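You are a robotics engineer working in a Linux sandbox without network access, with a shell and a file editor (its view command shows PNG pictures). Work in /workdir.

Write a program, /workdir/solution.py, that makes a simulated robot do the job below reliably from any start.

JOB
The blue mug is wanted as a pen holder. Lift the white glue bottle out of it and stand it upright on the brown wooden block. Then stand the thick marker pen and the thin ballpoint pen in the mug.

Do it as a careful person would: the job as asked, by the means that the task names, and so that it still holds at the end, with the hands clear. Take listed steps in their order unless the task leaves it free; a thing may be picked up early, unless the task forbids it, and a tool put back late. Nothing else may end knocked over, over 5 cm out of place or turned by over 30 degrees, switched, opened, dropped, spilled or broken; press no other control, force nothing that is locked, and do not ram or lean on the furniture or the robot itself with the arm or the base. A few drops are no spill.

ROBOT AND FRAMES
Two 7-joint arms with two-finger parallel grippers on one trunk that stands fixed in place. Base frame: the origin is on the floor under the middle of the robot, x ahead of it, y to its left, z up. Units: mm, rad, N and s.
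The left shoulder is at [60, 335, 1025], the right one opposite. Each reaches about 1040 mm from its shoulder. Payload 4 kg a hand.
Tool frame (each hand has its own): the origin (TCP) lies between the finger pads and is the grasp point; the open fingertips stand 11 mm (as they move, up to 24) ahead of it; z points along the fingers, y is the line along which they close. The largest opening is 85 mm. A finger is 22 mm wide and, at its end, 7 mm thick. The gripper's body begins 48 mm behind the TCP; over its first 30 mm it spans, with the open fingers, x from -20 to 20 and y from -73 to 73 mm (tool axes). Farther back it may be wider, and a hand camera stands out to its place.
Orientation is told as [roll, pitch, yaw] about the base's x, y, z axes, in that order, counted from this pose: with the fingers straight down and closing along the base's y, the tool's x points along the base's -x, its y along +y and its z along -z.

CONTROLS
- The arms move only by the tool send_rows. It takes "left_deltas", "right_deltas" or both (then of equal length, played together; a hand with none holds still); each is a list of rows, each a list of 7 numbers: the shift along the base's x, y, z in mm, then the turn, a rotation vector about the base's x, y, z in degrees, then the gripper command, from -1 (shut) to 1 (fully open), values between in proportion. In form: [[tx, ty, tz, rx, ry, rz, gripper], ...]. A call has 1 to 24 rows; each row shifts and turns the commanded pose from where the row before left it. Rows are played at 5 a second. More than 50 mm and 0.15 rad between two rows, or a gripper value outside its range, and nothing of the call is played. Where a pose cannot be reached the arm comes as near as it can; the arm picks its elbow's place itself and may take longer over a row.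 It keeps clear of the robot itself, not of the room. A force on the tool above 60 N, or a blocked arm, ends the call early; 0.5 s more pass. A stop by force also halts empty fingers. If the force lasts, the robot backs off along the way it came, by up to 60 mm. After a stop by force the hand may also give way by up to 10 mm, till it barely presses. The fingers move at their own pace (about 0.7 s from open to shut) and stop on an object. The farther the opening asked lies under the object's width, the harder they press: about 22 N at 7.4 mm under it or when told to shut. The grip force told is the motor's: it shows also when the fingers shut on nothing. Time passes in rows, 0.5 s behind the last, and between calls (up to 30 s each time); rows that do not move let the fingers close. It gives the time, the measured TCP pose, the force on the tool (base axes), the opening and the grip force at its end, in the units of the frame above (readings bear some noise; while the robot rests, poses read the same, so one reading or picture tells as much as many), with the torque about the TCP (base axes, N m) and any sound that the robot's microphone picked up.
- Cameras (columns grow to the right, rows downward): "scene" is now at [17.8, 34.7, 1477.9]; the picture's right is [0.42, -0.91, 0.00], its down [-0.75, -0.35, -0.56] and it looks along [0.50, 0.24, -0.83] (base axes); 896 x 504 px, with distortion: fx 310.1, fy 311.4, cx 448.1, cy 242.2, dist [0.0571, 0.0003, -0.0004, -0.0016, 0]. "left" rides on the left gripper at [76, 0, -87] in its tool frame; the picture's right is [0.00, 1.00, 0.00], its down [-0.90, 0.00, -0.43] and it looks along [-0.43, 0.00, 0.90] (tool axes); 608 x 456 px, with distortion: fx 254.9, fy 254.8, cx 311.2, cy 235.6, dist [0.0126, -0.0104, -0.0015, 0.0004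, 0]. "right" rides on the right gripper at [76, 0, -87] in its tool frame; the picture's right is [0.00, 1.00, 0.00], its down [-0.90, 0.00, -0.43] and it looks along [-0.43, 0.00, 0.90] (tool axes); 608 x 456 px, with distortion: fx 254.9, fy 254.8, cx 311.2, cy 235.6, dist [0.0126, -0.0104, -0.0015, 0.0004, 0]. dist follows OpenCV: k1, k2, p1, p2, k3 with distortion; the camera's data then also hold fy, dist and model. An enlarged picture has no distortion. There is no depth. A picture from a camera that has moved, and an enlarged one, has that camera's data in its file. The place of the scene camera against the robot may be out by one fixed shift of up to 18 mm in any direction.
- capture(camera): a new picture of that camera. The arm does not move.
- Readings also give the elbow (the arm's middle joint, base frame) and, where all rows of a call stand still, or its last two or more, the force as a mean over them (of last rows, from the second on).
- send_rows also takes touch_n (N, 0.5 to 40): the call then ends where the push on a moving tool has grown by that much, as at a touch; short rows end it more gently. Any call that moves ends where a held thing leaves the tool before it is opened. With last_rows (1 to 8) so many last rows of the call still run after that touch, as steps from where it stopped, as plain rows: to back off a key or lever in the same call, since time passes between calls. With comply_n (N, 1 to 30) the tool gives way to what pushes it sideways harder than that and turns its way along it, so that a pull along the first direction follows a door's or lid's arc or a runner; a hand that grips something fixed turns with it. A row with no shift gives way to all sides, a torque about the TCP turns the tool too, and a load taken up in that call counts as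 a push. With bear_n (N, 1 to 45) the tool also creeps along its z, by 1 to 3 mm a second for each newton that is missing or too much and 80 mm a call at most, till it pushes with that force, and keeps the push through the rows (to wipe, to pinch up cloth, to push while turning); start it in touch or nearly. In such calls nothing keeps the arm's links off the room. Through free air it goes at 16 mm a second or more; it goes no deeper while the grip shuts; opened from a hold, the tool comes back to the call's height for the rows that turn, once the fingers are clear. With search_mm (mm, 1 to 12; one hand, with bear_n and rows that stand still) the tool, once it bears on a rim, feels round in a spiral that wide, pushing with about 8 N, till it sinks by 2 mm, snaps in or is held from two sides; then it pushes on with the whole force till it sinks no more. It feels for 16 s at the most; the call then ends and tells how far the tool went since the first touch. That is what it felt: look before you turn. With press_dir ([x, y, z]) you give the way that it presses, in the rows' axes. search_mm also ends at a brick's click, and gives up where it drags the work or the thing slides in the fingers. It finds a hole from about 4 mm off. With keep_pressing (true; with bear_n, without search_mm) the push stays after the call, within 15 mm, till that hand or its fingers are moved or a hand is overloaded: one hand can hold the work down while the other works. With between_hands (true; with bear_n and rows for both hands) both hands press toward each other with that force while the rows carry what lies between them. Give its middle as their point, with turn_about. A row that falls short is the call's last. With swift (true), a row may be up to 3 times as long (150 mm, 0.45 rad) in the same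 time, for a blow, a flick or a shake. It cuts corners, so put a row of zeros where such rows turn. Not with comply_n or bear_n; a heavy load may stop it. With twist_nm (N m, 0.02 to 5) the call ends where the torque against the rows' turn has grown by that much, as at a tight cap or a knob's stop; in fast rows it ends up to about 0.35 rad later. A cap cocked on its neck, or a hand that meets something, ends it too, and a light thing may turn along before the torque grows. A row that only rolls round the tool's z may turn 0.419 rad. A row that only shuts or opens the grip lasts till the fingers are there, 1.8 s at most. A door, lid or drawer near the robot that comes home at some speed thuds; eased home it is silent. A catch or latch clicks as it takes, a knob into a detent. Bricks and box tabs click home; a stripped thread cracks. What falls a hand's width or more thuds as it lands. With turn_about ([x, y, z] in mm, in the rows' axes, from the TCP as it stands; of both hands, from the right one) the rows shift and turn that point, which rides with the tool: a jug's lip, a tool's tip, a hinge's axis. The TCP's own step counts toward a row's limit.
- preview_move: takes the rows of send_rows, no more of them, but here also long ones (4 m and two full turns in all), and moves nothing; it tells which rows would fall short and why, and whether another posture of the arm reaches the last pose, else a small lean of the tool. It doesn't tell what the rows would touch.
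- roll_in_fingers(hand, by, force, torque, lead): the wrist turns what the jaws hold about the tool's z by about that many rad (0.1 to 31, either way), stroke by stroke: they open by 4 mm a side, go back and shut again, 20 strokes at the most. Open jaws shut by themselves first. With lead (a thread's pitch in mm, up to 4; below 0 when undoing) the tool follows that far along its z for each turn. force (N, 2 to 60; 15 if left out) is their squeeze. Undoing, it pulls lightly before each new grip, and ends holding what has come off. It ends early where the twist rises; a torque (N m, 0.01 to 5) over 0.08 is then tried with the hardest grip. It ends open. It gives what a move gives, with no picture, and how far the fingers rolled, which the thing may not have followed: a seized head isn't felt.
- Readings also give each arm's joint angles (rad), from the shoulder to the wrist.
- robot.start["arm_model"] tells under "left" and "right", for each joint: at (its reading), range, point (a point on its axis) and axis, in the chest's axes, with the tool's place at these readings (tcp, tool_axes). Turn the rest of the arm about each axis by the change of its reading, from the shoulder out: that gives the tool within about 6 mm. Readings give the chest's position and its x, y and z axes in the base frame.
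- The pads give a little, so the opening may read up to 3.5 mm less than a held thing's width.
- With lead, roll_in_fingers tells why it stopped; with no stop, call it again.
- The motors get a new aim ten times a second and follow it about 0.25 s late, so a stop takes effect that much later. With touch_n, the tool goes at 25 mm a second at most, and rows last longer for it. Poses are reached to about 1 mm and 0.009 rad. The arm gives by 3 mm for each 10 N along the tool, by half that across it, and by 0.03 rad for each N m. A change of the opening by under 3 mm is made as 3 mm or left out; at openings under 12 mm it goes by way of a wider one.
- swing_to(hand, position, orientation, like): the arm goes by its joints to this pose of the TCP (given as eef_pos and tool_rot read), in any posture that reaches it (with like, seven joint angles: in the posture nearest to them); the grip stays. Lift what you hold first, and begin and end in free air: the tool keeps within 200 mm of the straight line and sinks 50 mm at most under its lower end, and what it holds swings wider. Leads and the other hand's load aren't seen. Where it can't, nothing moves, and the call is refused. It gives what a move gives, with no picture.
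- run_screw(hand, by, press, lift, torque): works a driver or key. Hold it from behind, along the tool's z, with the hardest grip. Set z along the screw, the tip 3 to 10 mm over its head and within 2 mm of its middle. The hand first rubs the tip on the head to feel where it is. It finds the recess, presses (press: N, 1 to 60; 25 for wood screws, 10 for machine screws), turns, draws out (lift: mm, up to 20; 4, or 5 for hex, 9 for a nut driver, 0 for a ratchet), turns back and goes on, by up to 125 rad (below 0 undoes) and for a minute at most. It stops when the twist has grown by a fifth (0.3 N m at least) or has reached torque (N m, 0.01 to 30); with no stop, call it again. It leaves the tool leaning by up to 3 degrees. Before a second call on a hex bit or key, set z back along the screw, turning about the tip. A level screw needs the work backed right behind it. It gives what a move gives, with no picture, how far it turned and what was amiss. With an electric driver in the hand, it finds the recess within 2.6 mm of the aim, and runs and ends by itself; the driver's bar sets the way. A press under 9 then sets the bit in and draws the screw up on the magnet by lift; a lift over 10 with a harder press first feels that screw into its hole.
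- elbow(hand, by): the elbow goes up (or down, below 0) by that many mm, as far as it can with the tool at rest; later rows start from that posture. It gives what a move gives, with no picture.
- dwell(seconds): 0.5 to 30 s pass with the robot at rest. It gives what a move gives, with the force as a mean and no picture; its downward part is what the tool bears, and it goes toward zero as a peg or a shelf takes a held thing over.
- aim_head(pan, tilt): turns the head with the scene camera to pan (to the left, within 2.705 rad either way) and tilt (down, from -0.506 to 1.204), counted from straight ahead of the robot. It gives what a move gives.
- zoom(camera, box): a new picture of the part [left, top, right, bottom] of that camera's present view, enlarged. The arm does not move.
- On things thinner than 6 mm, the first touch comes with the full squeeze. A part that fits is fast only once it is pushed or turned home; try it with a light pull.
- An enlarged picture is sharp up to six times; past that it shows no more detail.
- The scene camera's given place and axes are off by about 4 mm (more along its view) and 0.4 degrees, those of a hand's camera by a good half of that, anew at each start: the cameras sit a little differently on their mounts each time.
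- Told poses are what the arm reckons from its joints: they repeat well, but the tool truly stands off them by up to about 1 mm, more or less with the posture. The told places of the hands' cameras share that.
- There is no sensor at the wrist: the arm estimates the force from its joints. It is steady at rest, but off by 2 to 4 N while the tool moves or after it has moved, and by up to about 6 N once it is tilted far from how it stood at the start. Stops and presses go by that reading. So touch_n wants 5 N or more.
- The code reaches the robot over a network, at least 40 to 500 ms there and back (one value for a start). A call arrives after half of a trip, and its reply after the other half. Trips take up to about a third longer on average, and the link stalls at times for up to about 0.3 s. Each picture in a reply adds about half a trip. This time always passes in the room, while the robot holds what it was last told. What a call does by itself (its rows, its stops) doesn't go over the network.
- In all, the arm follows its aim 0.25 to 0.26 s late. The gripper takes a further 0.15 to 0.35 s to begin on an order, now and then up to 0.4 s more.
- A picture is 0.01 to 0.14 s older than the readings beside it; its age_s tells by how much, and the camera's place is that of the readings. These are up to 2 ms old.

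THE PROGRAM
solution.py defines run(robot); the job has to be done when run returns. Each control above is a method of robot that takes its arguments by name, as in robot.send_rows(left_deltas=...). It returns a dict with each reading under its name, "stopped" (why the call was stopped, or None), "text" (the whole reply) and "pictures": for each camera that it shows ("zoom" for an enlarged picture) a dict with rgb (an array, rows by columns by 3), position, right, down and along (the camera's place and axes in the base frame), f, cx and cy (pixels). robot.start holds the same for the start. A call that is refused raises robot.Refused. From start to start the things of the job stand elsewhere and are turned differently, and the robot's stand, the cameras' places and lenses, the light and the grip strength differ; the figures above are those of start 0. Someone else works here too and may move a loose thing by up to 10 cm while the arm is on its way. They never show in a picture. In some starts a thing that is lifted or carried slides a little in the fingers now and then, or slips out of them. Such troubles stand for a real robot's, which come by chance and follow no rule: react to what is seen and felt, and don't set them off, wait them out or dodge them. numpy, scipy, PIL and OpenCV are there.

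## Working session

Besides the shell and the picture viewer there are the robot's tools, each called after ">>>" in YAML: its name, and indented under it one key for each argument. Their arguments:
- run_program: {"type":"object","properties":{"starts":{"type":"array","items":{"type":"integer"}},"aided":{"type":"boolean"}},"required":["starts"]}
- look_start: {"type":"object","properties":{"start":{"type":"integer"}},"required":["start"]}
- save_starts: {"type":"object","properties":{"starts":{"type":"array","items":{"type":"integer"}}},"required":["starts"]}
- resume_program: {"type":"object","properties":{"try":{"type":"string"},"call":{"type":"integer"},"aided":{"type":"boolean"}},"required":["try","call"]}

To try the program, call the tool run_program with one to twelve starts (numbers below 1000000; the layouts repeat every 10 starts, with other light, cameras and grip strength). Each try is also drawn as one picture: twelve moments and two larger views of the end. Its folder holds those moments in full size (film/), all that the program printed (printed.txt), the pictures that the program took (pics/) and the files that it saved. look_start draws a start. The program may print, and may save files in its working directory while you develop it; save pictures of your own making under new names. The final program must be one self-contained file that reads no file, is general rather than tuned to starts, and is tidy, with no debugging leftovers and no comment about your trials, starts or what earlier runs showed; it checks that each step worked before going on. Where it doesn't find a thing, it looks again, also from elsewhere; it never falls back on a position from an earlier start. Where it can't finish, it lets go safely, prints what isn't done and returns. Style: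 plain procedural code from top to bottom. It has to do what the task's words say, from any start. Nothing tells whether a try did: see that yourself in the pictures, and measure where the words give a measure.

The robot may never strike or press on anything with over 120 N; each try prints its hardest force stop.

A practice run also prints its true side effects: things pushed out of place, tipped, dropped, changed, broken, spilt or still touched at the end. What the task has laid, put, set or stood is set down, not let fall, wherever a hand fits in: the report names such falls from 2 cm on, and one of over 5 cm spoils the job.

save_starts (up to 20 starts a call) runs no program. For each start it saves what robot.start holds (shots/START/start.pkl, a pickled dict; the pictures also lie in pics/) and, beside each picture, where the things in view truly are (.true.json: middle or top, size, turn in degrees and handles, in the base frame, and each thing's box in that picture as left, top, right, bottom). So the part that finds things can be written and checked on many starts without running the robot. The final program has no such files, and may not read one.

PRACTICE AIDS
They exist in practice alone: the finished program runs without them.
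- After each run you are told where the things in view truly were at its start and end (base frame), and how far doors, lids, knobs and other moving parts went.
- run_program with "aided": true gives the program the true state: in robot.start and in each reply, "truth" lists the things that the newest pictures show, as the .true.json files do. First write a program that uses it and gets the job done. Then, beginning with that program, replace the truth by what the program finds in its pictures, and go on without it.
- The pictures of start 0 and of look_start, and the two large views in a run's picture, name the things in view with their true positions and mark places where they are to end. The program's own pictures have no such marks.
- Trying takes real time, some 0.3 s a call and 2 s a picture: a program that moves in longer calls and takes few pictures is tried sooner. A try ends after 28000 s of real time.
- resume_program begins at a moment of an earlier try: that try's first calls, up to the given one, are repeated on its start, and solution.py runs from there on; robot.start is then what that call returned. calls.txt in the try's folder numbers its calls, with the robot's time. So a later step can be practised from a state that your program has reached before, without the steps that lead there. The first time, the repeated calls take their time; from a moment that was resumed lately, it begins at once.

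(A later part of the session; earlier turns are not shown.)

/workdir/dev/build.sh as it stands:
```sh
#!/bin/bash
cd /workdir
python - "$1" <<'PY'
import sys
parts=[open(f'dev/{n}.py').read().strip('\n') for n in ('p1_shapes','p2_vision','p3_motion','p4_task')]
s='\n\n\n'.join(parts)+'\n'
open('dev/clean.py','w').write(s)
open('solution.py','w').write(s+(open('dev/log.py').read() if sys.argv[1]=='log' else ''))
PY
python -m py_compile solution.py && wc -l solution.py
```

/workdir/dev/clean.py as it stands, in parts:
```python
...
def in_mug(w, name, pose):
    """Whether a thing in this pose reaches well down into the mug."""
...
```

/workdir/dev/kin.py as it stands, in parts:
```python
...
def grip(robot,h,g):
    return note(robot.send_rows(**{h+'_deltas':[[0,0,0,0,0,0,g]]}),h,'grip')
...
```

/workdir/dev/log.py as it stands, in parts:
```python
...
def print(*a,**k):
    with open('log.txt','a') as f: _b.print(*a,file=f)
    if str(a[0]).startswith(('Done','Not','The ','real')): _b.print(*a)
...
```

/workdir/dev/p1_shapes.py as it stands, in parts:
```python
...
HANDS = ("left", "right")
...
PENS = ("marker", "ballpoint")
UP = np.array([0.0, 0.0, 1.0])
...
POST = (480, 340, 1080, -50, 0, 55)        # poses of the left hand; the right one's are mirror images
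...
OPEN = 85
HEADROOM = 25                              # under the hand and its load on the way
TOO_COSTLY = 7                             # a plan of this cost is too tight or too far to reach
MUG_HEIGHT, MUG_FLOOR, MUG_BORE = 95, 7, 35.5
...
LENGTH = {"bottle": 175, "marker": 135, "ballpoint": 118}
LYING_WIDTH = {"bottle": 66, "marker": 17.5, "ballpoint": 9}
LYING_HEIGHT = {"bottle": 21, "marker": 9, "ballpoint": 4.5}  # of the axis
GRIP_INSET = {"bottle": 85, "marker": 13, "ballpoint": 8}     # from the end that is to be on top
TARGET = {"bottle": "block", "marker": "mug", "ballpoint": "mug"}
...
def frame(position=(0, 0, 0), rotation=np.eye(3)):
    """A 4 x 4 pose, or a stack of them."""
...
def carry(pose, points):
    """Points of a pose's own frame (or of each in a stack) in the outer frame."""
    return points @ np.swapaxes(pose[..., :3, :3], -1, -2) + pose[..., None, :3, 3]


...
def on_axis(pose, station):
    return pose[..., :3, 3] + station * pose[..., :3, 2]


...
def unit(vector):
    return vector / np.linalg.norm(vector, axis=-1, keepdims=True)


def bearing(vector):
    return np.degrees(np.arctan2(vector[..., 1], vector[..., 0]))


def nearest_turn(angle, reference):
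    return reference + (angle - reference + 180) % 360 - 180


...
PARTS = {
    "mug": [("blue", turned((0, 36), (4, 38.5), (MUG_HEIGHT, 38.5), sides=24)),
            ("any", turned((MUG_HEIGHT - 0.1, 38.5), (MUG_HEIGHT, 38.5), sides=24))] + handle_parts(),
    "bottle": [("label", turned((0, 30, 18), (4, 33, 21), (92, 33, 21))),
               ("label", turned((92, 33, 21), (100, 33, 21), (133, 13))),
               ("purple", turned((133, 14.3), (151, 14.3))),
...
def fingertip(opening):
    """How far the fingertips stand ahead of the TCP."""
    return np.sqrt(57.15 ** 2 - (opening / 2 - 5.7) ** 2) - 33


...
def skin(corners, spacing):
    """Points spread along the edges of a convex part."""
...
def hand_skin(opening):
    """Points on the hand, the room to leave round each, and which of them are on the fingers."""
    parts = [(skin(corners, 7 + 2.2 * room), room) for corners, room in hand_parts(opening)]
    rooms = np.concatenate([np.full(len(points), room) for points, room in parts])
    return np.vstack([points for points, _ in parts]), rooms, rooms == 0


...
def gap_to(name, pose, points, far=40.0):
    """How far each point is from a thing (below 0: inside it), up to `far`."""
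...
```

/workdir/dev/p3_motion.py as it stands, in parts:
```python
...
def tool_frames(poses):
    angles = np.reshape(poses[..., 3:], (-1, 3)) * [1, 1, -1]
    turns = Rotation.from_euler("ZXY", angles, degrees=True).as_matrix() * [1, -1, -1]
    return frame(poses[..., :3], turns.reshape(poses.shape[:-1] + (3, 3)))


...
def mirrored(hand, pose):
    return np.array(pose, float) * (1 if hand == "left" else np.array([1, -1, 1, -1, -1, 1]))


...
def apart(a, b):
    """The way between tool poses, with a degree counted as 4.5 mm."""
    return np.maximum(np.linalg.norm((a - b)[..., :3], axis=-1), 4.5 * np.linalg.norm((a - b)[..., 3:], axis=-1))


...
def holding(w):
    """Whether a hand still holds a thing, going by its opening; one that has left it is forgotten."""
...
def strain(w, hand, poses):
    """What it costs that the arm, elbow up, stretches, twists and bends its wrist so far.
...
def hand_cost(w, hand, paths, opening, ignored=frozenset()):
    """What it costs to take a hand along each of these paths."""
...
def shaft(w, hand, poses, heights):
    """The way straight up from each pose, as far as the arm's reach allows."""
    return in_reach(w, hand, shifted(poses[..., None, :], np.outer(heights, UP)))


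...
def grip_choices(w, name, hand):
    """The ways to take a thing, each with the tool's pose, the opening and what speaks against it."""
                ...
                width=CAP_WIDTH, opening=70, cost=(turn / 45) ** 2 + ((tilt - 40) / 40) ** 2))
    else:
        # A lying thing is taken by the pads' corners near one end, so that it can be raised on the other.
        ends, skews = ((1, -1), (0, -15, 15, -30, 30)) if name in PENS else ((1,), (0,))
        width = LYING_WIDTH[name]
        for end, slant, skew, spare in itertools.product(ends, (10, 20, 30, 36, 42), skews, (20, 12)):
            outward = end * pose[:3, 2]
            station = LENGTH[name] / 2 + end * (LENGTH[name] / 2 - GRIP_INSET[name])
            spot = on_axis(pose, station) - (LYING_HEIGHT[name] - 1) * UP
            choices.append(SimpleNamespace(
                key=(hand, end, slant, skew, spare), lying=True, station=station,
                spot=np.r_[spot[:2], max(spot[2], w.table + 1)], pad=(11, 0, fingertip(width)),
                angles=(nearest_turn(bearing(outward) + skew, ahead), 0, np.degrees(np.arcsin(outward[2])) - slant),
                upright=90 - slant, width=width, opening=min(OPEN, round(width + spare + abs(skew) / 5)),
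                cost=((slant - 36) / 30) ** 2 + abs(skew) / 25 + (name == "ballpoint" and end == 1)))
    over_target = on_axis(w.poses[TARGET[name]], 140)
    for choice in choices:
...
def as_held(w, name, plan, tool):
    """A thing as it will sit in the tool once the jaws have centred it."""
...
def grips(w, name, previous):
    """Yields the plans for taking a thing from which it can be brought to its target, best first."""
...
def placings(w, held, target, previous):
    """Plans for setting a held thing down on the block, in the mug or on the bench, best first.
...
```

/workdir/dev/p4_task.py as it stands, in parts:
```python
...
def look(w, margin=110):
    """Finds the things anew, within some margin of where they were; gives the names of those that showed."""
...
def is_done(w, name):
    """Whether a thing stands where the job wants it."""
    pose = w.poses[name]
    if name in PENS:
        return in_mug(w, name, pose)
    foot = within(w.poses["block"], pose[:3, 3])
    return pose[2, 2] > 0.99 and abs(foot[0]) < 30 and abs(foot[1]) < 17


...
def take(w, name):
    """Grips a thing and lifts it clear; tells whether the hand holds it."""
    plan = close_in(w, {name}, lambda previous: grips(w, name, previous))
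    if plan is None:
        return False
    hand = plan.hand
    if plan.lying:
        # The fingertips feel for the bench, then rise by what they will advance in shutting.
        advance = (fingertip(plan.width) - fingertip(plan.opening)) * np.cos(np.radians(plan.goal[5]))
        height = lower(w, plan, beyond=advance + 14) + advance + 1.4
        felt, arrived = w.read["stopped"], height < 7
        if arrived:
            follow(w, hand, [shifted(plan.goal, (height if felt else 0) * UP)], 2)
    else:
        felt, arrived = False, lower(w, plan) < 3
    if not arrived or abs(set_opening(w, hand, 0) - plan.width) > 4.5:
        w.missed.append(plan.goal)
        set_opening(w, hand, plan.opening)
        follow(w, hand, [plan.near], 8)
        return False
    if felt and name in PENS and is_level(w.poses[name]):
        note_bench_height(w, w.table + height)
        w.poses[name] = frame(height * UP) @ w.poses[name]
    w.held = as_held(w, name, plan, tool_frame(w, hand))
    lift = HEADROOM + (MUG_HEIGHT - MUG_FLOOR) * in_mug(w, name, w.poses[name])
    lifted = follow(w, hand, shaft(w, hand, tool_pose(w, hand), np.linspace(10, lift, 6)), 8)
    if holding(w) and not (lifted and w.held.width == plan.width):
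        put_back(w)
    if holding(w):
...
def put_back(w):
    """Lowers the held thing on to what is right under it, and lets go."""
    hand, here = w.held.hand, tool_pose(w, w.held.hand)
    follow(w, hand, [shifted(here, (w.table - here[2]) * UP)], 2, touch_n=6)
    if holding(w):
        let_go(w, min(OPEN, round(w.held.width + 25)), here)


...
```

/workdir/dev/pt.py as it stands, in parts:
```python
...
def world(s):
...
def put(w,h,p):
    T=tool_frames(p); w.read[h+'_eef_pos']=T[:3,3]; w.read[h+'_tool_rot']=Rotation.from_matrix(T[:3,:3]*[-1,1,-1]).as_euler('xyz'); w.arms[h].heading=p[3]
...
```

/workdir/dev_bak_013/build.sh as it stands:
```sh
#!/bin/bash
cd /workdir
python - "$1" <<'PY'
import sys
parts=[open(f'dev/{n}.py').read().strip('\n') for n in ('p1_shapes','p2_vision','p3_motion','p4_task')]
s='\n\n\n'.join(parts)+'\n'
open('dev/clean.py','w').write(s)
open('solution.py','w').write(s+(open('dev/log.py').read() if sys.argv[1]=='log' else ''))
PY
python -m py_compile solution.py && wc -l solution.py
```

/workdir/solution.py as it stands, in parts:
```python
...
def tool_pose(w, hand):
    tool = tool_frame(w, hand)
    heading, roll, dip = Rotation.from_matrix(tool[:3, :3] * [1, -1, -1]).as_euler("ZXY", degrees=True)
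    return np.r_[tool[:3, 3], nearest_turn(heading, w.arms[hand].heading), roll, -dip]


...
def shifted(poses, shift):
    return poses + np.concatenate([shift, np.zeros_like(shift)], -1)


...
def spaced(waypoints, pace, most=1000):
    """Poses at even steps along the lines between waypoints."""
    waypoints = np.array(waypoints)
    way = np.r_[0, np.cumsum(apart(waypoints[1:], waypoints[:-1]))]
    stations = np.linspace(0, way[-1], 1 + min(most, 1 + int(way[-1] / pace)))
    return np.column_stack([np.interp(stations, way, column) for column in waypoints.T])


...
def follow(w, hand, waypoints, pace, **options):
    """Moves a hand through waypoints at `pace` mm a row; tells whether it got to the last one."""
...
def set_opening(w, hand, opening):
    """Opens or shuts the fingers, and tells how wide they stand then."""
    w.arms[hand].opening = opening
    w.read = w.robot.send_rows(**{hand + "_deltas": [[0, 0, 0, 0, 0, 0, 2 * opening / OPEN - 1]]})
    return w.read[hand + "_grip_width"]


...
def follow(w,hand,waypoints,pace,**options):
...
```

View /workdir/runs/023_start81/film.png

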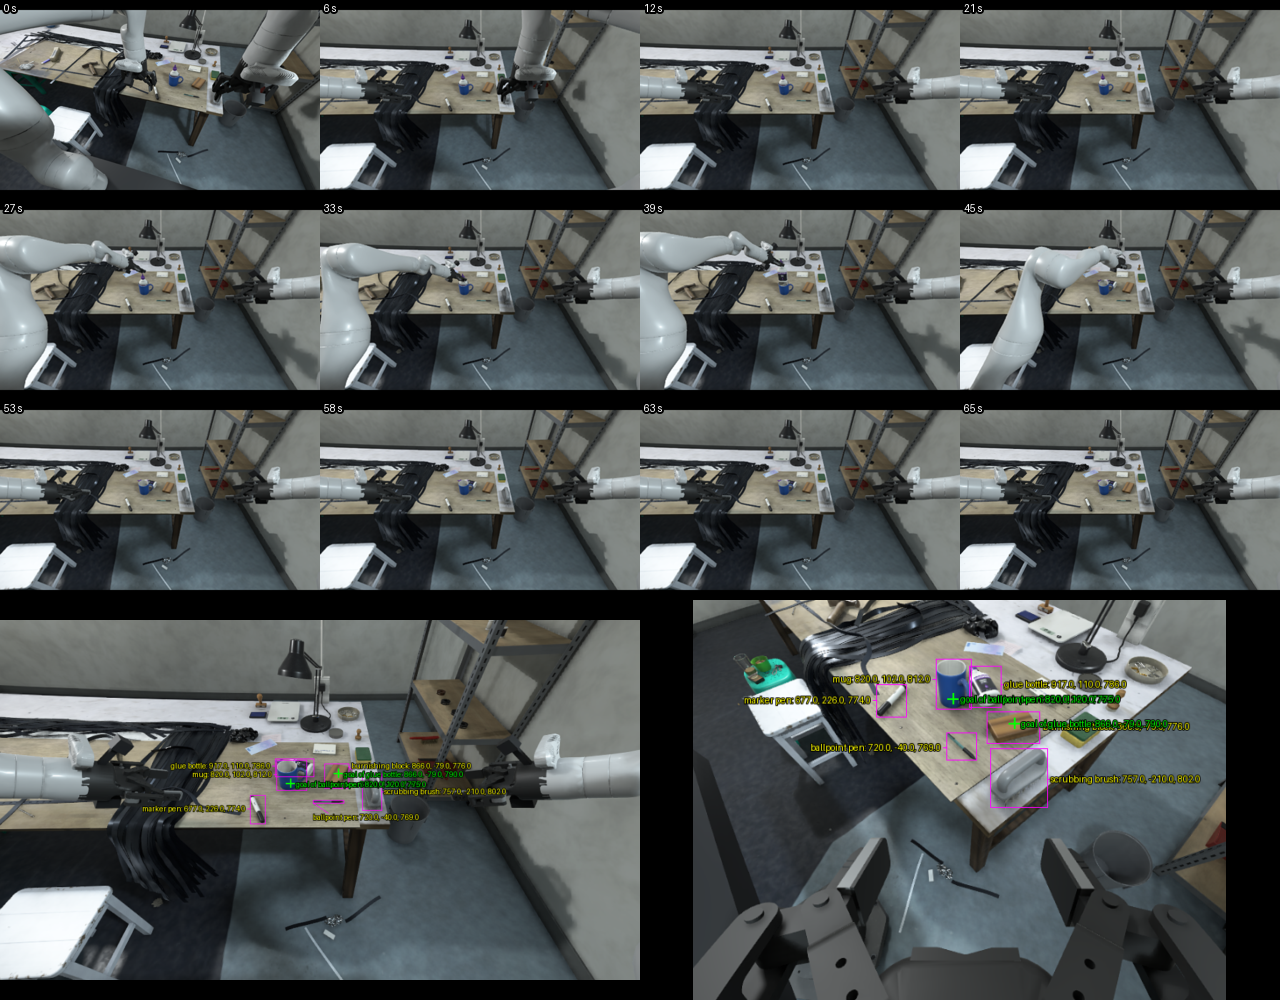

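```bash
cd /workdir; cat > dev/ed.py <<'EOF'
def sub(f,a,b):
    f=f'/workdir/dev/{ {1:"p1_shapes",2:"p2_vision",3:"p3_motion",4:"p4_task"}[f]}.py'
    s=open(f).read(); assert s.count(a)==1,(f,a,s.count(a)); open(f,'w').write(s.replace(a,b))
EOF
python - <<'EOF'
import sys; sys.path.insert(0,'dev')
from ed import sub
sub(1,'''GRIP_INSET = {"bottle": 85, "marker": 13, "ballpoint": 8}     # from the end that is to be on top
''','''GRIP_STATIONS = {"bottle": (90, 50), "marker": (122, 13), "ballpoint": (110, 8)}  # toward either end
''')
sub(3,'''        ends, skews = ((1, -1), (0, -15, 15, -30, 30)) if name in PENS else ((1,), (0,))
        width = LYING_WIDTH[name]
        for end, slant, skew, spare in itertools.product(ends, (10, 20, 30, 36, 42), skews, (20, 12)):
            outward = end * pose[:3, 2]
            station = LENGTH[name] / 2 + end * (LENGTH[name] / 2 - GRIP_INSET[name])
''','''        width, skews = LYING_WIDTH[name], (0, -15, 15, -30, 30) if name in PENS else (0,)
        for end, slant, skew, spare in itertools.product((1, -1), (0, 10, 20, 30, 36, 42), skews, (20, 12)):
            outward, station = end * pose[:3, 2], GRIP_STATIONS[name][end < 0]
''')
sub(3,'''                upright=90 - slant, width=width, opening=min(OPEN, round(width + spare + abs(skew) / 5)),
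''','''                upright=(90 if name in PENS else 90 * end) - slant,
                width=width, opening=min(OPEN, round(width + spare + abs(skew) / 5)),
''')
sub(3,'''grip=grip, foot=foot, width=plan.width)''','''grip=grip, foot=foot, width=plan.width, lying=plan.lying)''')
sub(3,'''    """Yields the plans for taking a thing from which it can be brought to its target, best first."""''',
'''    """Yields plans for taking a thing, best first: to bring it to its target, else to a better place."""''')
sub(3,'''        plan.cost += hand_cost(w, plan.hand, np.vstack([plan.goal, path])[None], plan.opening)[0]
        plan.cost += sum(1.5 * np.exp(-apart(plan.goal, goal) / 100) for goal in w.missed)
    keep = previous and previous.key
    for plan in sorted(plans, key=lambda plan: plan.cost - (plan.key == keep))[:12]:
        held = as_held(w, name, plan, tool_frames(plan.goal))
        if plan.cost < TOO_COSTLY and (plan.key == keep or placings(w, held, TARGET[name], None)):
            yield plan
''','''        plan.risk = hand_cost(w, plan.hand, np.vstack([plan.goal, path])[None], plan.opening)[0]
        plan.cost += plan.risk + sum(1.5 * np.exp(-apart(plan.goal, goal) / 100) for goal in w.missed)
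    keep = previous and previous.key
    plans = sorted((plan for plan in plans if plan.risk < TOO_COSTLY), key=lambda plan: plan.cost - (plan.key == keep))
    for target, plan in itertools.product((TARGET[name], None), plans[:12]):
        if plan.key == keep or placings(w, as_held(w, name, plan, tool_frames(plan.goal)), target, None):
            yield plan
''')
sub(3,'''    name, hand = held.name, held.hand
    if target == "mug":''','''    name, hand = held.name, held.hand
    foot = on_axis(held.grip, held.foot)
    down = unit(foot - on_axis(held.grip, LENGTH[name] / 2))
    upright = np.degrees(np.arctan2(-down[0], down[2]))
    if target == "mug":''')
sub(3,'''        spot, lean = np.array([w.front + 180, 0, w.table]), 90 if name in PENS else 0
        low, high = np.array([(-150, 0, 0.6 * lean, -80, -250, 0), (150, 0, lean, 80, 250, 0)])
    foot = on_axis(held.grip, held.foot)
    down = unit(foot - on_axis(held.grip, LENGTH[name] / 2))
    upright = np.degrees(np.arctan2(-down[0], down[2]))
''','''        spot, lean = np.array([w.front + 180, 0, w.table]), 90 * np.sign(upright) * held.lying
        low, high = np.sort([(-150, 0, lean - 36 * (name in PENS), -80, -250, 0), (150, 0, lean, 80, 250, 0)], axis=0)
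''')
sub(3,'''        if target == "block":
            cost += 1.5 * (turns @ held.grip[:3, 0] @ w.poses["block"][:3, 1]) ** 2
''','''        elif target == "block":
            cost += 1.5 * (turns @ held.grip[:3, 0] @ w.poses["block"][:3, 1]) ** 2
        elif held.lying:
            # It is to lie so that it can be taken at a slant next time.
            slanted = goals.copy()
            slanted[:, 3], slanted[:, 5] = nearest_turn(bearing(-turns @ down), heading - numbers[:, 0]), -36
            cost += hand_cost(w, hand, slanted[:, None], opening, {name})
''')
EOF
bash dev/build.sh log; cat dev/pt2.py
```

```text
1314 solution.py
# random displacements of things: is there still a plan?
import sys
src=open('dev/pt.py').read().split("if __name__")[0]; exec(src)
rng=np.random.default_rng(int(sys.argv[1])); N=int(sys.argv[2]); spin=float(sys.argv[3])
def free(w,n):
    pts=carry(w.poses[n],np.vstack([skin(c,8) for _,c in PARTS[n]]))
    if pts[:,0].min()<w.front+5: return False
    return all(gap_to(k,w.poses[k],pts).min()>8 and (k!='mug' or np.linalg.norm(pts[:,:2]-w.poses[k][:2,3],axis=1).min()>45) for k in w.poses if k!=n and not(n=='mug' and k=='bottle'))
bad=0
for i in range(N):
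    s=i%10; w=world(s); n=rng.choice(['marker','ballpoint','marker','ballpoint','mug','block'])
    old=dict(w.poses)
    for _ in range(100):
        a=rng.uniform(0,6.283); d=rng.uniform(50,100)
        c=on_axis(old[n],LENGTH.get(n,0)/2)
        M=frame([d*np.cos(a),d*np.sin(a),0])@turned_about(c,np.radians(rng.uniform(-spin,spin))*UP)
        w.poses[n]=M@old[n]
        if n=='mug': w.poses['bottle']=M@old['bottle']
        if free(w,n): break
    out=f'{i} L{s} moved {n} to {on_axis(w.poses[n],LENGTH.get(n,0)/2)[:2]} mug {w.poses["mug"][:2,3]} block {w.poses["block"][:2,3]}'; fail=False
    for k in TARGET:
        g=next(grips(w,k,None),None)
        if g is None: out+=f' | NO GRIP {k} @{on_axis(w.poses[k],LENGTH[k]/2)[:2]} y{bearing(w.poses[k][:3,2]):.0f}'; fail=True; break
        h=g.hand; put(w,h,g.goal); w.held=as_held(w,k,g,tool_frames(g.goal)); w.arms[h].opening=0
        p=placings(w,w.held,TARGET[k],None)[0]; P=tool_frames(p.goal)@w.held.grip
        out+=f' | {k[:3]} {g.cost:.1f} {p.cost:.1f}'
        if k=='bottle': w.poses[k]=frame(8*UP)@P
        else:
            d=unit((on_axis(P,LENGTH[k]-w.held.foot)-on_axis(P,w.held.foot))[:2]); w.poses[k]=leaning_pose(w,k,w.held.foot>0,np.r_[-20*d,30*d])
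        w.held=None; put(w,h,mirrored(h,POST))
    bad+=fail
    if fail: print(out,flush=True)
print('bad',bad,'of',N)
```

```bash
cd /workdir; cat > dev/pt4.py <<'EOF'
# a bottle lying anywhere: is there a plan, at once or after laying it elsewhere?
import sys
src=open('dev/pt.py').read().split("if __name__")[0]; exec(src)
rng=np.random.default_rng(int(sys.argv[1])); N=int(sys.argv[2]); n='bottle'
def free(w,n):
    pts=carry(w.poses[n],np.vstack([skin(c,8) for _,c in PARTS[n]]))
    if pts[:,0].min()<w.front+5: return False
    return all(gap_to(k,w.poses[k],pts).min()>2 and (k!='mug' or np.linalg.norm(pts[:,:2]-w.poses[k][:2,3],axis=1).min()>42) for k in w.poses if k!=n)
res=[]
for i in range(N):
    s=i%10; w=world(s)
    for _ in range(300):
        c=w.poses['mug'][:2,3]*0.5+w.poses['block'][:2,3]*0.5+rng.normal(0,80,2); a=rng.uniform(0,6.283)
        w.poses[n]=frame(np.r_[c-87*np.array([np.cos(a),np.sin(a)]),w.table+21],Rotation.from_rotvec(a*UP).as_matrix()@np.array([[0,0,1],[1,0,0],[0,1,0]]))
        if free(w,n): break
    out=f'{i} L{s} @{c.round()} y{np.degrees(a):.0f} mug {w.poses["mug"][:2,3].round()}'; ok=0
    for k in range(3):
        g=next(grips(w,n,None),None)
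        if g is None: out+=' NO GRIP'; break
        h=g.hand; put(w,h,g.goal); w.held=as_held(w,n,g,tool_frames(g.goal)); w.arms[h].opening=0
        out+=f' | {g.key} c{g.cost:.1f} r{g.risk:.1f}'
        p=placings(w,w.held,'block',None)
        if p: out+=f' -> block c{p[0].cost:.1f} tilt{p[0].goal[5]:.0f}'; ok=k+1; break
        p=placings(w,w.held,None,None)[0]; w.poses[n]=tool_frames(p.goal)@w.held.grip
        out+=f' -> bench c{p.cost:.1f} {on_axis(w.poses[n],87).round()} y{bearing(w.poses[n][:3,2]):.0f}'
        w.held=None; put(w,h,mirrored(h,POST))
    res.append(ok); print(out,flush=True)
print(np.bincount(res))
EOF
python dev/pt4.py 0 30 2>&1 | cut -c1-220
```

```text
0 L0 @[906. 106.] y196 mug [770. 120.] NO GRIP
1 L1 @[657.   3.] y263 mug [820. 120.] | ('right', 1, 36, 0, 20) c3.3 r2.0 -> block c1.1 tilt54
2 L2 @[843. 202.] y224 mug [820.  70.] NO GRIP
3 L3 @[862.  92.] y283 mug [720.  70.] NO GRIP
4 L4 @[861.  29.] y131 mug [720.  20.] | ('left', 1, 36, 0, 20) c5.2 r4.1 -> block c2.0 tilt54
5 L5 @[1014.  -12.] y283 mug [820.  70.] NO GRIP
6 L6 @[ 802. -119.] y256 mug [770.  20.] | ('right', 1, 36, 0, 20) c3.4 r2.7 -> block c1.0 tilt54
7 L7 @[851. -32.] y262 mug [770.  20.] NO GRIP
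8 L8 @[822. -85.] y84 mug [820. 120.] NO GRIP
9 L9 @[851.  50.] y96 mug [770.  70.] NO GRIP
10 L0 @[811.  51.] y199 mug [770. 120.] NO GRIP
11 L1 @[867.  12.] y155 mug [820. 120.] NO GRIP
12 L2 @[677. 126.] y279 mug [820.  70.] | ('right', 1, 36, 0, 20) c7.1 r3.1 -> block c4.9 tilt54
13 L3 @[849.  60.] y66 mug [720.  70.] NO GRIP
14 L4 @[821. -81.] y278 mug [720.  20.] NO GRIP
15 L5 @[ 985. -130.] y115 mug [820.  70.] NO GRIP
16 L6 @[ 783. -160.] y346 mug [770.  20.] | ('right', -1, 30, 0, 20) c5.8 r1.8 -> bench c1.5 [ 619. -334.  786.] y-104 | ('right', 1, 36, 0, 20) c2.0 r1.2 -> block c1.0 tilt54
17 L7 @[812. 106.] y170 mug [770.  20.] NO GRIP
18 L8 @[1114.   16.] y179 mug [820. 120.] NO GRIP
19 L9 @[920.  51.] y183 mug [770.  70.] NO GRIP
20 L0 @[ 725. -218.] y293 mug [770. 120.] | ('right', 1, 10, 0, 20) c6.7 r2.0 -> block c3.5 tilt80
21 L1 @[947.  -7.] y329 mug [820. 120.] NO GRIP
22 L2 @[838. 289.] y281 mug [820.  70.] NO GRIP
23 L3 @[803. -87.] y284 mug [720.  70.] NO GRIP
24 L4 @[954.   7.] y153 mug [720.  20.] NO GRIP
25 L5 @[967.   9.] y106 mug [820.  70.] NO GRIP
26 L6 @[863. 103.] y324 mug [770.  20.] | ('left', -1, 30, 0, 20) c8.9 r4.8 -> bench c1.5 [615. 333. 786.] y107 | ('left', 1, 36, 0, 20) c1.5 r1.2 -> block c1.1 tilt54
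27 L7 @[859. -60.] y168 mug [770.  20.] NO GRIP
28 L8 @[945.  66.] y191 mug [820. 120.] NO GRIP
29 L9 @[896.  32.] y133 mug [770.  70.] NO GRIP
[23  5  2]
```

```bash
cd /workdir; cat > dev/exp_grip.py <<'EOF'
def run(robot):
    w=mk(robot); hand='left'
    w.arms[hand].heading=-34
    home=tool_pose(w,hand)
    def tr():
        c=robot.capture(camera=hand)
        t=[x for x in c.get('truth') or [] if x['name']=='glue bottle']
        return np.array(t[0]['centre'])
    for k in range(22):
        w.arms[hand].opening=70
        p=shifted(home,5*np.array([np.cos(np.radians(home[3])),np.sin(np.radians(home[3])),0])-6*UP)
        follow(w,hand,[p],4)
        wd=set_opening(w,hand,0); s=''; sl=0
        for j in range(3):
            ok=follow(w,hand,[shifted(p,h*UP) for h in ((70,) if j==0 else (30,70,30,70))],8)
            z=tool_pose(w,hand)[2]-p[2]; up=tr()[2]-859
            s+=f" | {'' if ok else 'STOP '}z{z:.0f} slid{z-up:.0f} w{w.read[hand+'_grip_width']}"
            if not ok or w.read[hand+'_grip_width']<20: break
        print(k,s)
        follow(w,hand,[shifted(tool_pose(w,hand),-up*UP)],6)
        set_opening(w,hand,70)
EOF
cat dev/p1_shapes.py > solution.py; for f in p2_vision p3_motion exp_head exp_grip; do echo; echo; cat dev/$f.py; done >> solution.py; python -m py_compile solution.py
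```

```text
(no output)
```

>>> resume_program:
  try: "020_start72"
  call: 17
  aided: true

```text
start 72: the program ran to its end; ended at 461 s after 206 calls; force stops 0; side effects: none; picture: runs/024_start72/film.png
truly, at the start (base frame, mm): glue bottle middle [820.0, 70.0, 859.0], turned -90.0 degrees; burnishing block middle [917.0, 100.0, 776.0], turned -85.0 degrees; marker pen middle [641.0, -152.0, 774.0], turned 123.0 degrees; mug middle [820.0, 52.0, 812.0], turned -90.0 degrees; ballpoint pen middle [720.0, -90.0, 769.0], turned -90.0 degrees
truly, at the end (base frame, mm): glue bottle middle [823.0, 62.0, 859.0], turned -98.0 degrees; burnishing block middle [917.0, 100.0, 776.0], turned -85.0 degrees; marker pen middle [641.0, -152.0, 774.0], turned 123.0 degrees; mug middle [823.0, 44.0, 812.0], turned -88.0 degrees; ballpoint pen middle [720.0, -90.0, 769.0], turned -90.0 degrees; order pad middle [1060.0, -80.0, 769.0], turned -94.0 degrees; banknote middle [1087.0, 224.0, 765.0], its own corners [[1019.0, 259.0, 765.0], [1105.0, 149.0, 765.0], [1156.0, 189.0, 764.0], [1070.0, 300.0, 765.0]], 100% lying open; scrubbing brush middle [757.0, -260.0, 802.0], turned 0.0 degrees; receipt middle [1158.0, 188.0, 762.0], its own corners [[1120.0, 235.0, 760.0], [1127.0, 136.0, 761.0], [1197.0, 141.0, 768.0], [1190.0, 240.0, 760.0]], 100% lying open; belt blank middle [803.0, 433.0, 733.0], its own corners [[1225.0, 423.0, 761.0], [596.0, 471.0, 765.0], [586.0, 376.0, 491.0], [1136.0, 398.0, 769.0]], 100% lying open; sponge middle [1000.0, -255.0, 776.0]; belt blank middle [823.0, 438.0, 731.0], its own corners [[1280.0, 431.0, 761.0], [591.0, 474.0, 764.0], [584.0, 380.0, 473.0], [1219.0, 413.0, 766.0]], 100% lying open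; belt blank middle [803.0, 432.0, 718.0], its own corners [[1243.0, 408.0, 761.0], [592.0, 462.0, 761.0], [588.0, 434.0, 418.0], [1183.0, 389.0, 761.0]], 100% lying open; belt blank middle [787.0, 447.0, 726.0], its own corners [[1202.0, 452.0, 761.0], [576.0, 438.0, 618.0], [582.0, 370.0, 459.0], [1115.0, 421.0, 772.0]], 100% lying open; belt blank middle [790.0, 456.0, 737.0], its own corners [[1200.0, 463.0, 770.0], [586.0, 473.0, 771.0], [566.0, 453.0, 489.0], [1110.0, 433.0, 773.0]], 100% lying open; belt blank middle [802.0, 460.0, 734.0], its own corners [[1227.0, 455.0, 762.0], [571.0, 423.0, 489.0], [570.0, 405.0, 494.0], [1135.0, 434.0, 770.0]], 100% lying open
0  | z70 slid0 w29.1 | z70 slid0 w29.1 | z70 slid0 w29.1
1  | z70 slid-0 w29.7 | z70 slid0 w29.7 | z70 slid8 w29.1
2  | z70 slid-0 w29.7 | z70 slid-0 w29.7 | z69 slid2 w29.1
3  | STOP z63 slid63 w0.0
4  | z69 slid0 w29.1 | z71 slid1 w29.1 | z69 slid5 w29.1
5  | STOP z41 slid32 w13.2
6  | z70 slid3 w29.1 | z70 slid3 w29.1 | z70 slid3 w29.1
7  | z69 slid23 w28.8 | STOP z70 slid70 w0.0
8  | z68 slid0 w29.7 | z70 slid0 w29.7 | z70 slid-0 w29.7
9  | z69 slid1 w29.1 | z70 slid1 w29.1 | z70 slid1 w29.1
10  | z70 slid2 w29.1 | z70 slid3 w29.1 | z70 slid6 w29.1
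11  | z69 slid-1 w29.1 | z70 slid0 w29.1 | z70 slid-0 w29.1
12  | z68 slid-3 w29.7 | z71 slid-2 w29.7 | z70 slid-2 w29.1
13  | z69 slid-3 w29.1 | z69 slid1 w29.1 | z70 slid1 w29.1
14  | z69 slid1 w29.1 | z70 slid0 w29.1 | z70 slid0 w29.1
15  | z69 slid0 w29.1 | z71 slid1 w29.1 | z70 slid0 w29.1
16  | z70 slid0 w29.1 | z69 slid-1 w29.1 | z70 slid-2 w29.1
17  | z70 slid0 w29.1 | z71 slid0 w29.1 | z70 slid0 w29.1
18  | z68 slid-5 w29.1 | z70 slid-5 w29.1 | z70 slid-5 w29.1
19  | STOP z54 slid54 w0.0
20  | z69 slid-1 w29.1 | z70 slid-0 w29.1 | z69 slid-1 w29.1
21  | z70 slid-1 w29.1 | z70 slid6 w28.8 | z70 slid6 w28.8
```

```bash
cd /workdir; python - <<'EOF'
import sys; sys.path.insert(0,'dev')
from ed import sub
sub(3,'''        width, skews = LYING_WIDTH[name], (0, -15, 15, -30, 30) if name in PENS else (0,)
        for end, slant, skew, spare in itertools.product((1, -1), (0, 10, 20, 30, 36, 42), skews, (20, 12)):
''','''        width, slants, skews = LYING_WIDTH[name], (-45, -20, 10, 20, 30, 36, 42), (0, -15, 15, -30, 30)
        for end, slant, skew, spare in itertools.product((1, -1), slants, skews, (20, 12)):
''')
sub(3,'''pad=(11, 0, fingertip(width)),''','''pad=(11 * np.sign(slant), 0, fingertip(width)),''')
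sub(4,'''    lift = HEADROOM + (MUG_HEIGHT - MUG_FLOOR) * in_mug(w, name, w.poses[name])
    lifted = follow(w, hand, shaft(w, hand, tool_pose(w, hand), np.linspace(10, lift, 6)), 8)
    if holding(w) and not (lifted and w.held.width == plan.width):
        put_back(w)
    if holding(w):
        look(w)
    return holding(w)
''','''    gripped_at = on_axis(w.held.grip, plan.station)
    lift = 60 if in_mug(w, name, w.poses[name]) else HEADROOM
    lifted = follow(w, hand, shaft(w, hand, tool_pose(w, hand), np.linspace(10, lift, 4)), 8)
    if holding(w) and lifted:
        look(w)
    if holding(w) and (not lifted or np.linalg.norm(on_axis(w.held.grip, plan.station) - gripped_at) > 12):
        print(f"The {name} is not held well enough to be carried.")
        put_back(w)
    return holding(w)
''')
sub(4,'"""Grips a thing and lifts it clear; tells whether the hand holds it."""','"""Grips a thing and lifts it a little; tells whether the hand holds it well."""')
EOF
bash dev/build.sh log; python dev/pt4.py 0 30 2>&1 | cut -c1-220; cat dev/re2.py
```

```text
1316 solution.py
0 L0 @[906. 106.] y196 mug [770. 120.] NO GRIP
1 L1 @[657.   3.] y263 mug [820. 120.] | ('right', 1, 36, 0, 20) c3.3 r2.0 -> block c1.1 tilt54
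2 L2 @[843. 202.] y224 mug [820.  70.] NO GRIP
3 L3 @[862.  92.] y283 mug [720.  70.] | ('left', -1, 36, 15, 20) c10.3 r5.7 -> bench c1.5 [579. 336. 786.] y97 | ('left', 1, 36, 0, 20) c4.6 r1.2 -> block c1.1 tilt54
4 L4 @[861.  29.] y131 mug [720.  20.] | ('left', 1, 36, 0, 20) c5.2 r4.1 -> block c2.0 tilt54
5 L5 @[1014.  -12.] y283 mug [820.  70.] NO GRIP
6 L6 @[ 802. -119.] y256 mug [770.  20.] | ('right', 1, 36, 0, 20) c3.4 r2.7 -> block c1.0 tilt54
7 L7 @[851. -32.] y262 mug [770.  20.] NO GRIP
8 L8 @[822. -85.] y84 mug [820. 120.] | ('right', -1, 36, -15, 20) c8.7 r4.1 -> bench c1.9 [ 665. -167.  786.] y107 | ('right', 1, 36, 0, 20) c1.9 r1.5 -> block c0.8 tilt54
9 L9 @[851.  50.] y96 mug [770.  70.] NO GRIP
10 L0 @[811.  51.] y199 mug [770. 120.] NO GRIP
11 L1 @[867.  12.] y155 mug [820. 120.] NO GRIP
12 L2 @[677. 126.] y279 mug [820.  70.] | ('right', 1, 30, -15, 20) c4.7 r3.5 -> block c1.4 tilt60
13 L3 @[849.  60.] y66 mug [720.  70.] NO GRIP
14 L4 @[821. -81.] y278 mug [720.  20.] NO GRIP
15 L5 @[ 985. -130.] y115 mug [820.  70.] NO GRIP
16 L6 @[ 783. -160.] y346 mug [770.  20.] | ('right', -1, 30, 0, 20) c5.8 r1.8 -> bench c1.5 [ 619. -334.  786.] y-104 | ('right', 1, 36, 0, 20) c2.0 r1.2 -> block c1.0 tilt54
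17 L7 @[812. 106.] y170 mug [770.  20.] NO GRIP
18 L8 @[1114.   16.] y179 mug [820. 120.] NO GRIP
19 L9 @[920.  51.] y183 mug [770.  70.] NO GRIP
20 L0 @[ 725. -218.] y293 mug [770. 120.] | ('right', 1, 36, -15, 20) c6.1 r3.6 -> block c1.2 tilt54
21 L1 @[947.  -7.] y329 mug [820. 120.] NO GRIP
22 L2 @[838. 289.] y281 mug [820.  70.] NO GRIP
23 L3 @[803. -87.] y284 mug [720.  70.] NO GRIP
24 L4 @[954.   7.] y153 mug [720.  20.] NO GRIP
25 L5 @[967.   9.] y106 mug [820.  70.] NO GRIP
26 L6 @[863. 103.] y324 mug [770.  20.] | ('left', -1, 30, -15, 20) c8.2 r3.6 -> bench c1.5 [615. 333. 786.] y107 | ('left', 1, 36, 0, 20) c1.5 r1.2 -> block c1.1 tilt54
27 L7 @[859. -60.] y168 mug [770.  20.] NO GRIP
28 L8 @[945.  66.] y191 mug [820. 120.] NO GRIP
29 L9 @[896.  32.] y133 mug [770.  70.] NO GRIP
[21  5  4]
# replays the looks of a run in sequence with the present vision code
exec(open('dev/rp.py').read())
run=sys.argv[1]; last=int(sys.argv[2]) if len(sys.argv)>2 else 999; quiet=len(sys.argv)>3
w,d=load(f'runs/{run}/look00.pkl'); V0=[take_view(w,c) for c in CAMERAS]; print(run,find_bench(w,V0),round(w.table,1))
for k,f in enumerate(sorted(glob.glob(f'runs/{run}/look*.pkl'))[1:last+1]):
    v,d=load(f); w.read,w.arms,w.robot=v.read,v.arms,v.robot
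    if w.held and not v.held and v.poses.get(w.held.name) is not None: w.poses[w.held.name]=v.poses[w.held.name]
    if w.held and not v.held and w.held.name not in v.poses: del w.poses[w.held.name]
    if not (w.held and v.held): w.held=v.held
    seen=look(w)
    if k==0:
        keep_backdrop(w,w.views[0])
    cv2.imwrite(f'my/re{run[-2:]}_{k+1:02d}.jpg',np.hstack([overlay(w,d,x) for x in w.views]))
    r=report(w,d,seen); parts=r.split(' | ')
    if quiet:
        def bad(p):
            m=p.split(' d[')
            return ('UNSEEN' in p and not 's0.0' in p) or 'held' in p or (len(m)>1 and max(abs(int(x)) for x in m[1][:-1].split(','))>4)
        parts=[p for p in parts[1:] if bad(p)]
        if parts: print(k+1,' | '.join(parts),f'e{np.degrees(np.arcsin(w.poses[w.held.name][2,2].clip(-1,1))):.0f}' if w.held else '')
    else: print(k+1,r)
```

```bash
cd /workdir; python - <<'EOF'
import sys; sys.path.insert(0,'dev')
from ed import sub
sub(3,'spot = on_axis(pose, station) - (LYING_HEIGHT[name] - 1) * UP','spot = on_axis(pose, station) - min(LYING_HEIGHT[name] - 1, 11) * UP')
sub(4,'''    if plan.lying:
        # The fingertips''','''    if name in PENS:
        # The fingertips''')
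sub(4,'if felt and name in PENS and is_level','if felt and is_level')
s=open('dev/pt4.py').read()
s=s.replace("if g is None: out+=' NO GRIP'; break","""if g is None:
            out+=' NO GRIP'; L=[]
            for h in HANDS:
                for c in grip_choices(w,n,h):
                    path=np.vstack([c.goal,shaft(w,h,c.goal,(20,45,70,100,130,165,200))]); L.append((hand_cost(w,h,path[None],c.opening)[0],c,path))
            r,c,path=min(L,key=lambda x:x[0]); pts,rooms,fg=hand_skin(c.opening); P=carry(tool_frames(path),pts)
            out+=f' best {c.key} r{r:.1f} strain{strain(w,c.hand,path).max():.1f} '+str({k[:3]:int((gap_to(k,w.poses[k],P)-rooms).min()) for k in w.poses if (gap_to(k,w.poses[k],P)-rooms).min()<8})+f' tb{(P[...,2]-w.table-rooms)[...,~fg].min():.0f}'
            break""")
open('dev/pt4.py','w').write(s)
EOF
bash dev/build.sh log; python dev/pt4.py 0 30 2>&1 | cut -c1-200 | sed 's/, /,/g'
```

```text
1316 solution.py
0 L0 @[906. 106.] y196 mug [770. 120.] NO GRIP best ('left',-1,-45,-15,20) r10.4 strain0.8 {'mug': 0,'bot': 5} tb40
1 L1 @[657.   3.] y263 mug [820. 120.] | ('right',1,42,0,20) c1.7 r1.6 -> block c1.1 tilt48
2 L2 @[843. 202.] y224 mug [820.  70.] | ('left',-1,-45,0,20) c14.1 r2.9 -> bench c1.3 [680. 322. 786.] y125 | ('left',1,42,0,20) c1.6 r1.4 -> block c0.7 tilt48
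3 L3 @[862.  92.] y283 mug [720.  70.] | ('left',-1,42,15,20) c7.9 r3.3 -> bench c1.6 [557. 170. 786.] y-112 | ('left',1,42,0,20) c2.3 r1.5 -> block c0.9 tilt48
4 L4 @[861.  29.] y131 mug [720.  20.] | ('left',1,42,0,20) c4.9 r4.8 -> block c2.0 tilt48
5 L5 @[1014.  -12.] y283 mug [820.  70.] NO GRIP best ('left',-1,42,30,20) r804057.6 strain804027.1 {'mug': -2,'bot': -1} tb14
6 L6 @[ 802. -119.] y256 mug [770.  20.] | ('right',1,42,0,20) c2.5 r2.3 -> block c0.6 tilt48
7 L7 @[851. -32.] y262 mug [770.  20.] NO GRIP best ('right',1,36,-30,20) r37.4 strain1.2 {'mug': -3,'bot': 0,'blo': 5} tb28
8 L8 @[822. -85.] y84 mug [820. 120.] | ('right',-1,36,-15,20) c7.5 r2.9 -> bench c1.8 [ 666. -166.  786.] y106 | ('right',1,36,0,20) c2.0 r1.7 -> block c0.8 tilt54
9 L9 @[851.  50.] y96 mug [770.  70.] NO GRIP best ('left',1,42,30,20) r38.0 strain1.1 {'mug': -4,'bot': 0} tb14
10 L0 @[811.  51.] y199 mug [770. 120.] NO GRIP best ('right',-1,-45,15,12) r21.6 strain0.3 {'mug': -2,'bot': 3} tb39
11 L1 @[867.  12.] y155 mug [820. 120.] NO GRIP best ('left',-1,-45,15,20) r23.4 strain0.8 {'mug': 0,'bot': 5,'blo': -1} tb40
12 L2 @[677. 126.] y279 mug [820.  70.] | ('right',1,30,-15,20) c4.3 r3.2 -> block c1.3 tilt60
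13 L3 @[849.  60.] y66 mug [720.  70.] NO GRIP best ('right',-1,36,-15,20) r7.1 strain1.7 {'mug': 4,'bot': 5,'blo': 5} tb28
14 L4 @[821. -81.] y278 mug [720.  20.] NO GRIP best ('right',1,36,-30,20) r13.3 strain1.0 {'bot': 0,'blo': 5} tb28
15 L5 @[ 985. -130.] y115 mug [820.  70.] NO GRIP best ('right',-1,-45,30,20) r673107.6 strain673090.4 {'bot': -2} tb40
16 L6 @[ 783. -160.] y346 mug [770.  20.] | ('right',-1,36,0,20) c5.6 r1.6 -> bench c1.6 [ 624. -336.  786.] y-101 | ('right',1,42,0,20) c1.7 r1.5 -> block c0.6 tilt48
17 L7 @[812. 106.] y170 mug [770.  20.] NO GRIP best ('left',1,42,-30,20) r11.6 strain1.3 {'mug': 3,'bot': 0} tb14
18 L8 @[1114.   16.] y179 mug [820. 120.] NO GRIP best ('left',1,42,-15,20) r505785655.0 strain505785608.6 {'mug': -6,'bot': 7} tb14
19 L9 @[920.  51.] y183 mug [770.  70.] NO GRIP best ('left',-1,-45,-15,20) r24.5 strain8.2 {'mug': -1,'bot': 5} tb40
20 L0 @[ 725. -218.] y293 mug [770. 120.] | ('right',1,42,-15,20) c3.6 r2.7 -> block c0.8 tilt48
21 L1 @[947.  -7.] y329 mug [820. 120.] NO GRIP best ('left',-1,42,30,20) r46.9 strain12.8 {'mug': -3,'bot': -1} tb14
22 L2 @[838. 289.] y281 mug [820.  70.] | ('left',-1,42,15,20) c7.9 r3.3 -> bench c2.0 [669. 165. 786.] y-104 | ('left',1,36,0,20) c2.5 r2.1 -> block c0.8 tilt54
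23 L3 @[803. -87.] y284 mug [720.  70.] NO GRIP best ('right',1,42,-30,20) r15.1 strain1.0 {'bot': 0,'blo': 0} tb14
24 L4 @[954.   7.] y153 mug [720.  20.] NO GRIP best ('left',1,42,0,20) r175.8 strain173.0 {'mug': 5} tb14
25 L5 @[967.   9.] y106 mug [820.  70.] NO GRIP best ('left',1,42,30,20) r10298.5 strain10260.8 {'mug': -4,'bot': 0} tb14
26 L6 @[863. 103.] y324 mug [770.  20.] | ('left',-1,36,-15,20) c7.3 r2.7 -> bench c1.6 [630. 315. 786.] y96 | ('left',1,36,0,20) c1.6 r1.3 -> block c1.0 tilt54
27 L7 @[859. -60.] y168 mug [770.  20.] NO GRIP best ('right',-1,-45,15,20) r7.0 strain0.3 {'mug': 2,'bot': 5} tb40
28 L8 @[945.  66.] y191 mug [820. 120.] NO GRIP best ('left',1,42,-15,20) r74.0 strain24.4 {'mug': -6,'bot': 7} tb14
29 L9 @[896.  32.] y133 mug [770.  70.] NO GRIP best ('left',1,42,0,20) r24.9 strain2.2 {'mug': -3} tb14
[19  5  6]
```

```bash
cd /workdir; cat > dev/drop.py <<'EOF'

# ======== DEV: let things fall once on the way, to practise recovery
_DROP={'bottle':1.0,'marker':0.0,'ballpoint':0.0}
_follow=follow
_dropped=set()
def follow(w,hand,waypoints,pace,**options):
    if w.held and pace==15 and w.held.name not in _dropped:
        name=w.held.name; _dropped.add(name)
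        rng=np.random.default_rng(int(sum(w.robot.start['left_eef_pos'])*10)+len(name))
        if rng.random()<_DROP[name]:
            path=spaced([tool_pose(w,hand),*waypoints],pace)
            if name=='bottle':
                p=tool_pose(w,hand); p[2]=w.table+260; q=p.copy(); q[:2]=w.poses['mug'][:2,3]+(-60,170); r=q.copy()
                r[2]=w.table+160; r[4]=rng.uniform(-30,30); r[5]+=rng.choice([-40,35])
                _follow(w,hand,[p,q,r],pace)
            else:
                k=int(rng.uniform(0.3,1)*len(path))
                _follow(w,hand,list(path[1:k+1]),pace)
            print('DEV DROP',name)
            set_opening(w,hand,min(85,w.held.width+50)); w.read=w.robot.dwell(seconds=1.0); _follow(w,hand,[shifted(tool_pose(w,hand),60*UP)],15); set_opening(w,hand,0)
            return False
    return _follow(w,hand,waypoints,pace,**options)
EOF
bash dev/build.sh log; cat dev/drop.py >> solution.py
```

```text
1316 solution.py
```

>>> run_program:
  starts: [86,87,89]
  aided: true

```text
start 86: the program ran to its end; ended at 578 s after 286 calls; force stops 0; side effects: none; picture: runs/025_start86/film.png
truly, at the start (base frame, mm): glue bottle middle [770.0, 20.0, 859.0], turned -90.0 degrees; burnishing block middle [894.0, -84.0, 776.0], turned 98.0 degrees; marker pen middle [585.0, 33.0, 774.0], turned -83.0 degrees; mug middle [770.0, 2.0, 812.0], turned -90.0 degrees; ballpoint pen middle [670.0, -140.0, 769.0], turned -90.0 degrees
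truly, at the end (base frame, mm): glue bottle middle [895.0, -82.0, 874.0], turned -107.0 degrees; burnishing block middle [894.0, -84.0, 776.0], turned 98.0 degrees; marker pen middle [790.0, 14.0, 839.0], turned 154.0 degrees; mug middle [770.0, 2.0, 812.0], turned -90.0 degrees; ballpoint pen middle [771.0, 2.0, 828.0], turned 119.0 degrees; scrubbing brush middle [707.0, -310.0, 802.0], turned 0.0 degrees; belt blank middle [740.0, 406.0, 737.0], its own corners [[1150.0, 414.0, 770.0], [536.0, 424.0, 771.0], [516.0, 403.0, 489.0], [1060.0, 383.0, 773.0]], 100% lying open
truly, parts that move: desk lamp switch slides from 0 (shut) to 2 (open) mm: -0 at the start, -0 to -0 on the way, -0 at the end; kitchen scale tare button slides from 0 (shut) to 2 (open) mm: -0 at the start, -0 to -0 on the way, -0 at the end
The bottle has left the fingers.
The bottle is not held well enough to be carried.
The bottle has slid down and hangs by its nozzle.
The bottle is not held well enough to be carried.
The marker has left the fingers.
The marker has left the fingers.
The marker has left the fingers.
Done: the glue bottle stands on the block, and both pens stand in the mug.
real 513 cpu 92

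start 87: the program ran to its end; ended at 302 s after 171 calls; force stops 0; side effects: none; picture: runs/025_start87/film.png
truly, at the start (base frame, mm): glue bottle middle [770.0, 20.0, 859.0], turned -90.0 degrees; burnishing block middle [832.0, -177.0, 776.0], turned 155.0 degrees; marker pen middle [631.0, 42.0, 774.0], turned -123.0 degrees; mug middle [770.0, 2.0, 812.0], turned -90.0 degrees; ballpoint pen middle [670.0, -140.0, 769.0], turned -90.0 degrees; scrubbing brush middle [707.0, -310.0, 802.0], turned 0.0 degrees
truly, at the end (base frame, mm): glue bottle middle [833.0, -176.0, 874.0], turned 130.0 degrees; burnishing block middle [832.0, -177.0, 776.0], turned 155.0 degrees; marker pen middle [785.0, 6.0, 839.0], turned -43.0 degrees; mug middle [769.0, 2.0, 812.0], turned -90.0 degrees; ballpoint pen middle [747.0, 16.0, 829.0], turned 30.0 degrees; scrubbing brush middle [707.0, -310.0, 802.0], turned 0.0 degrees; belt blank middle [740.0, 406.0, 737.0], its own corners [[1150.0, 413.0, 770.0], [536.0, 423.0, 771.0], [516.0, 403.0, 489.0], [1060.0, 383.0, 773.0]], 100% lying open; belt blank middle [737.0, 397.0, 726.0], its own corners [[1152.0, 402.0, 761.0], [526.0, 388.0, 618.0], [532.0, 320.0, 459.0], [1065.0, 371.0, 772.0]], 100% lying open
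truly, parts that move: desk lamp switch slides from 0 (shut) to 2 (open) mm: -0 at the start, -0 to -0 on the way, -0 at the end
The bottle has left the fingers.
Done: the glue bottle stands on the block, and both pens stand in the mug.
real 305 cpu 62

start 89: the program ran to its end; ended at 261 s after 162 calls; force stops 0; side effects: none; picture: runs/025_start89/film.png
truly, at the start (base frame, mm): glue bottle middle [770.0, 70.0, 859.0], turned -90.0 degrees; burnishing block middle [852.0, -129.0, 776.0], turned 46.0 degrees; marker pen middle [681.0, 182.0, 774.0], turned 1.0 degrees; mug middle [770.0, 52.0, 812.0], turned -90.0 degrees; ballpoint pen middle [670.0, -90.0, 769.0], turned -90.0 degrees; scrubbing brush middle [707.0, -260.0, 802.0], turned 0.0 degrees
truly, at the end (base frame, mm): glue bottle middle [851.0, -129.0, 874.0], turned 48.0 degrees; burnishing block middle [852.0, -129.0, 776.0], turned 46.0 degrees; marker pen middle [787.0, 82.0, 839.0], turned 47.0 degrees; mug middle [770.0, 52.0, 812.0], turned -90.0 degrees; ballpoint pen middle [754.0, 90.0, 830.0], turned -66.0 degrees; scrubbing brush middle [707.0, -260.0, 802.0], turned 0.0 degrees
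truly, parts that move: desk lamp switch slides from 0 (shut) to 2 (open) mm: -0 at the start, -0 to -0 on the way, -0 at the end
The bottle has left the fingers.
Done: the glue bottle stands on the block, and both pens stand in the mug.
real 274 cpu 54
```

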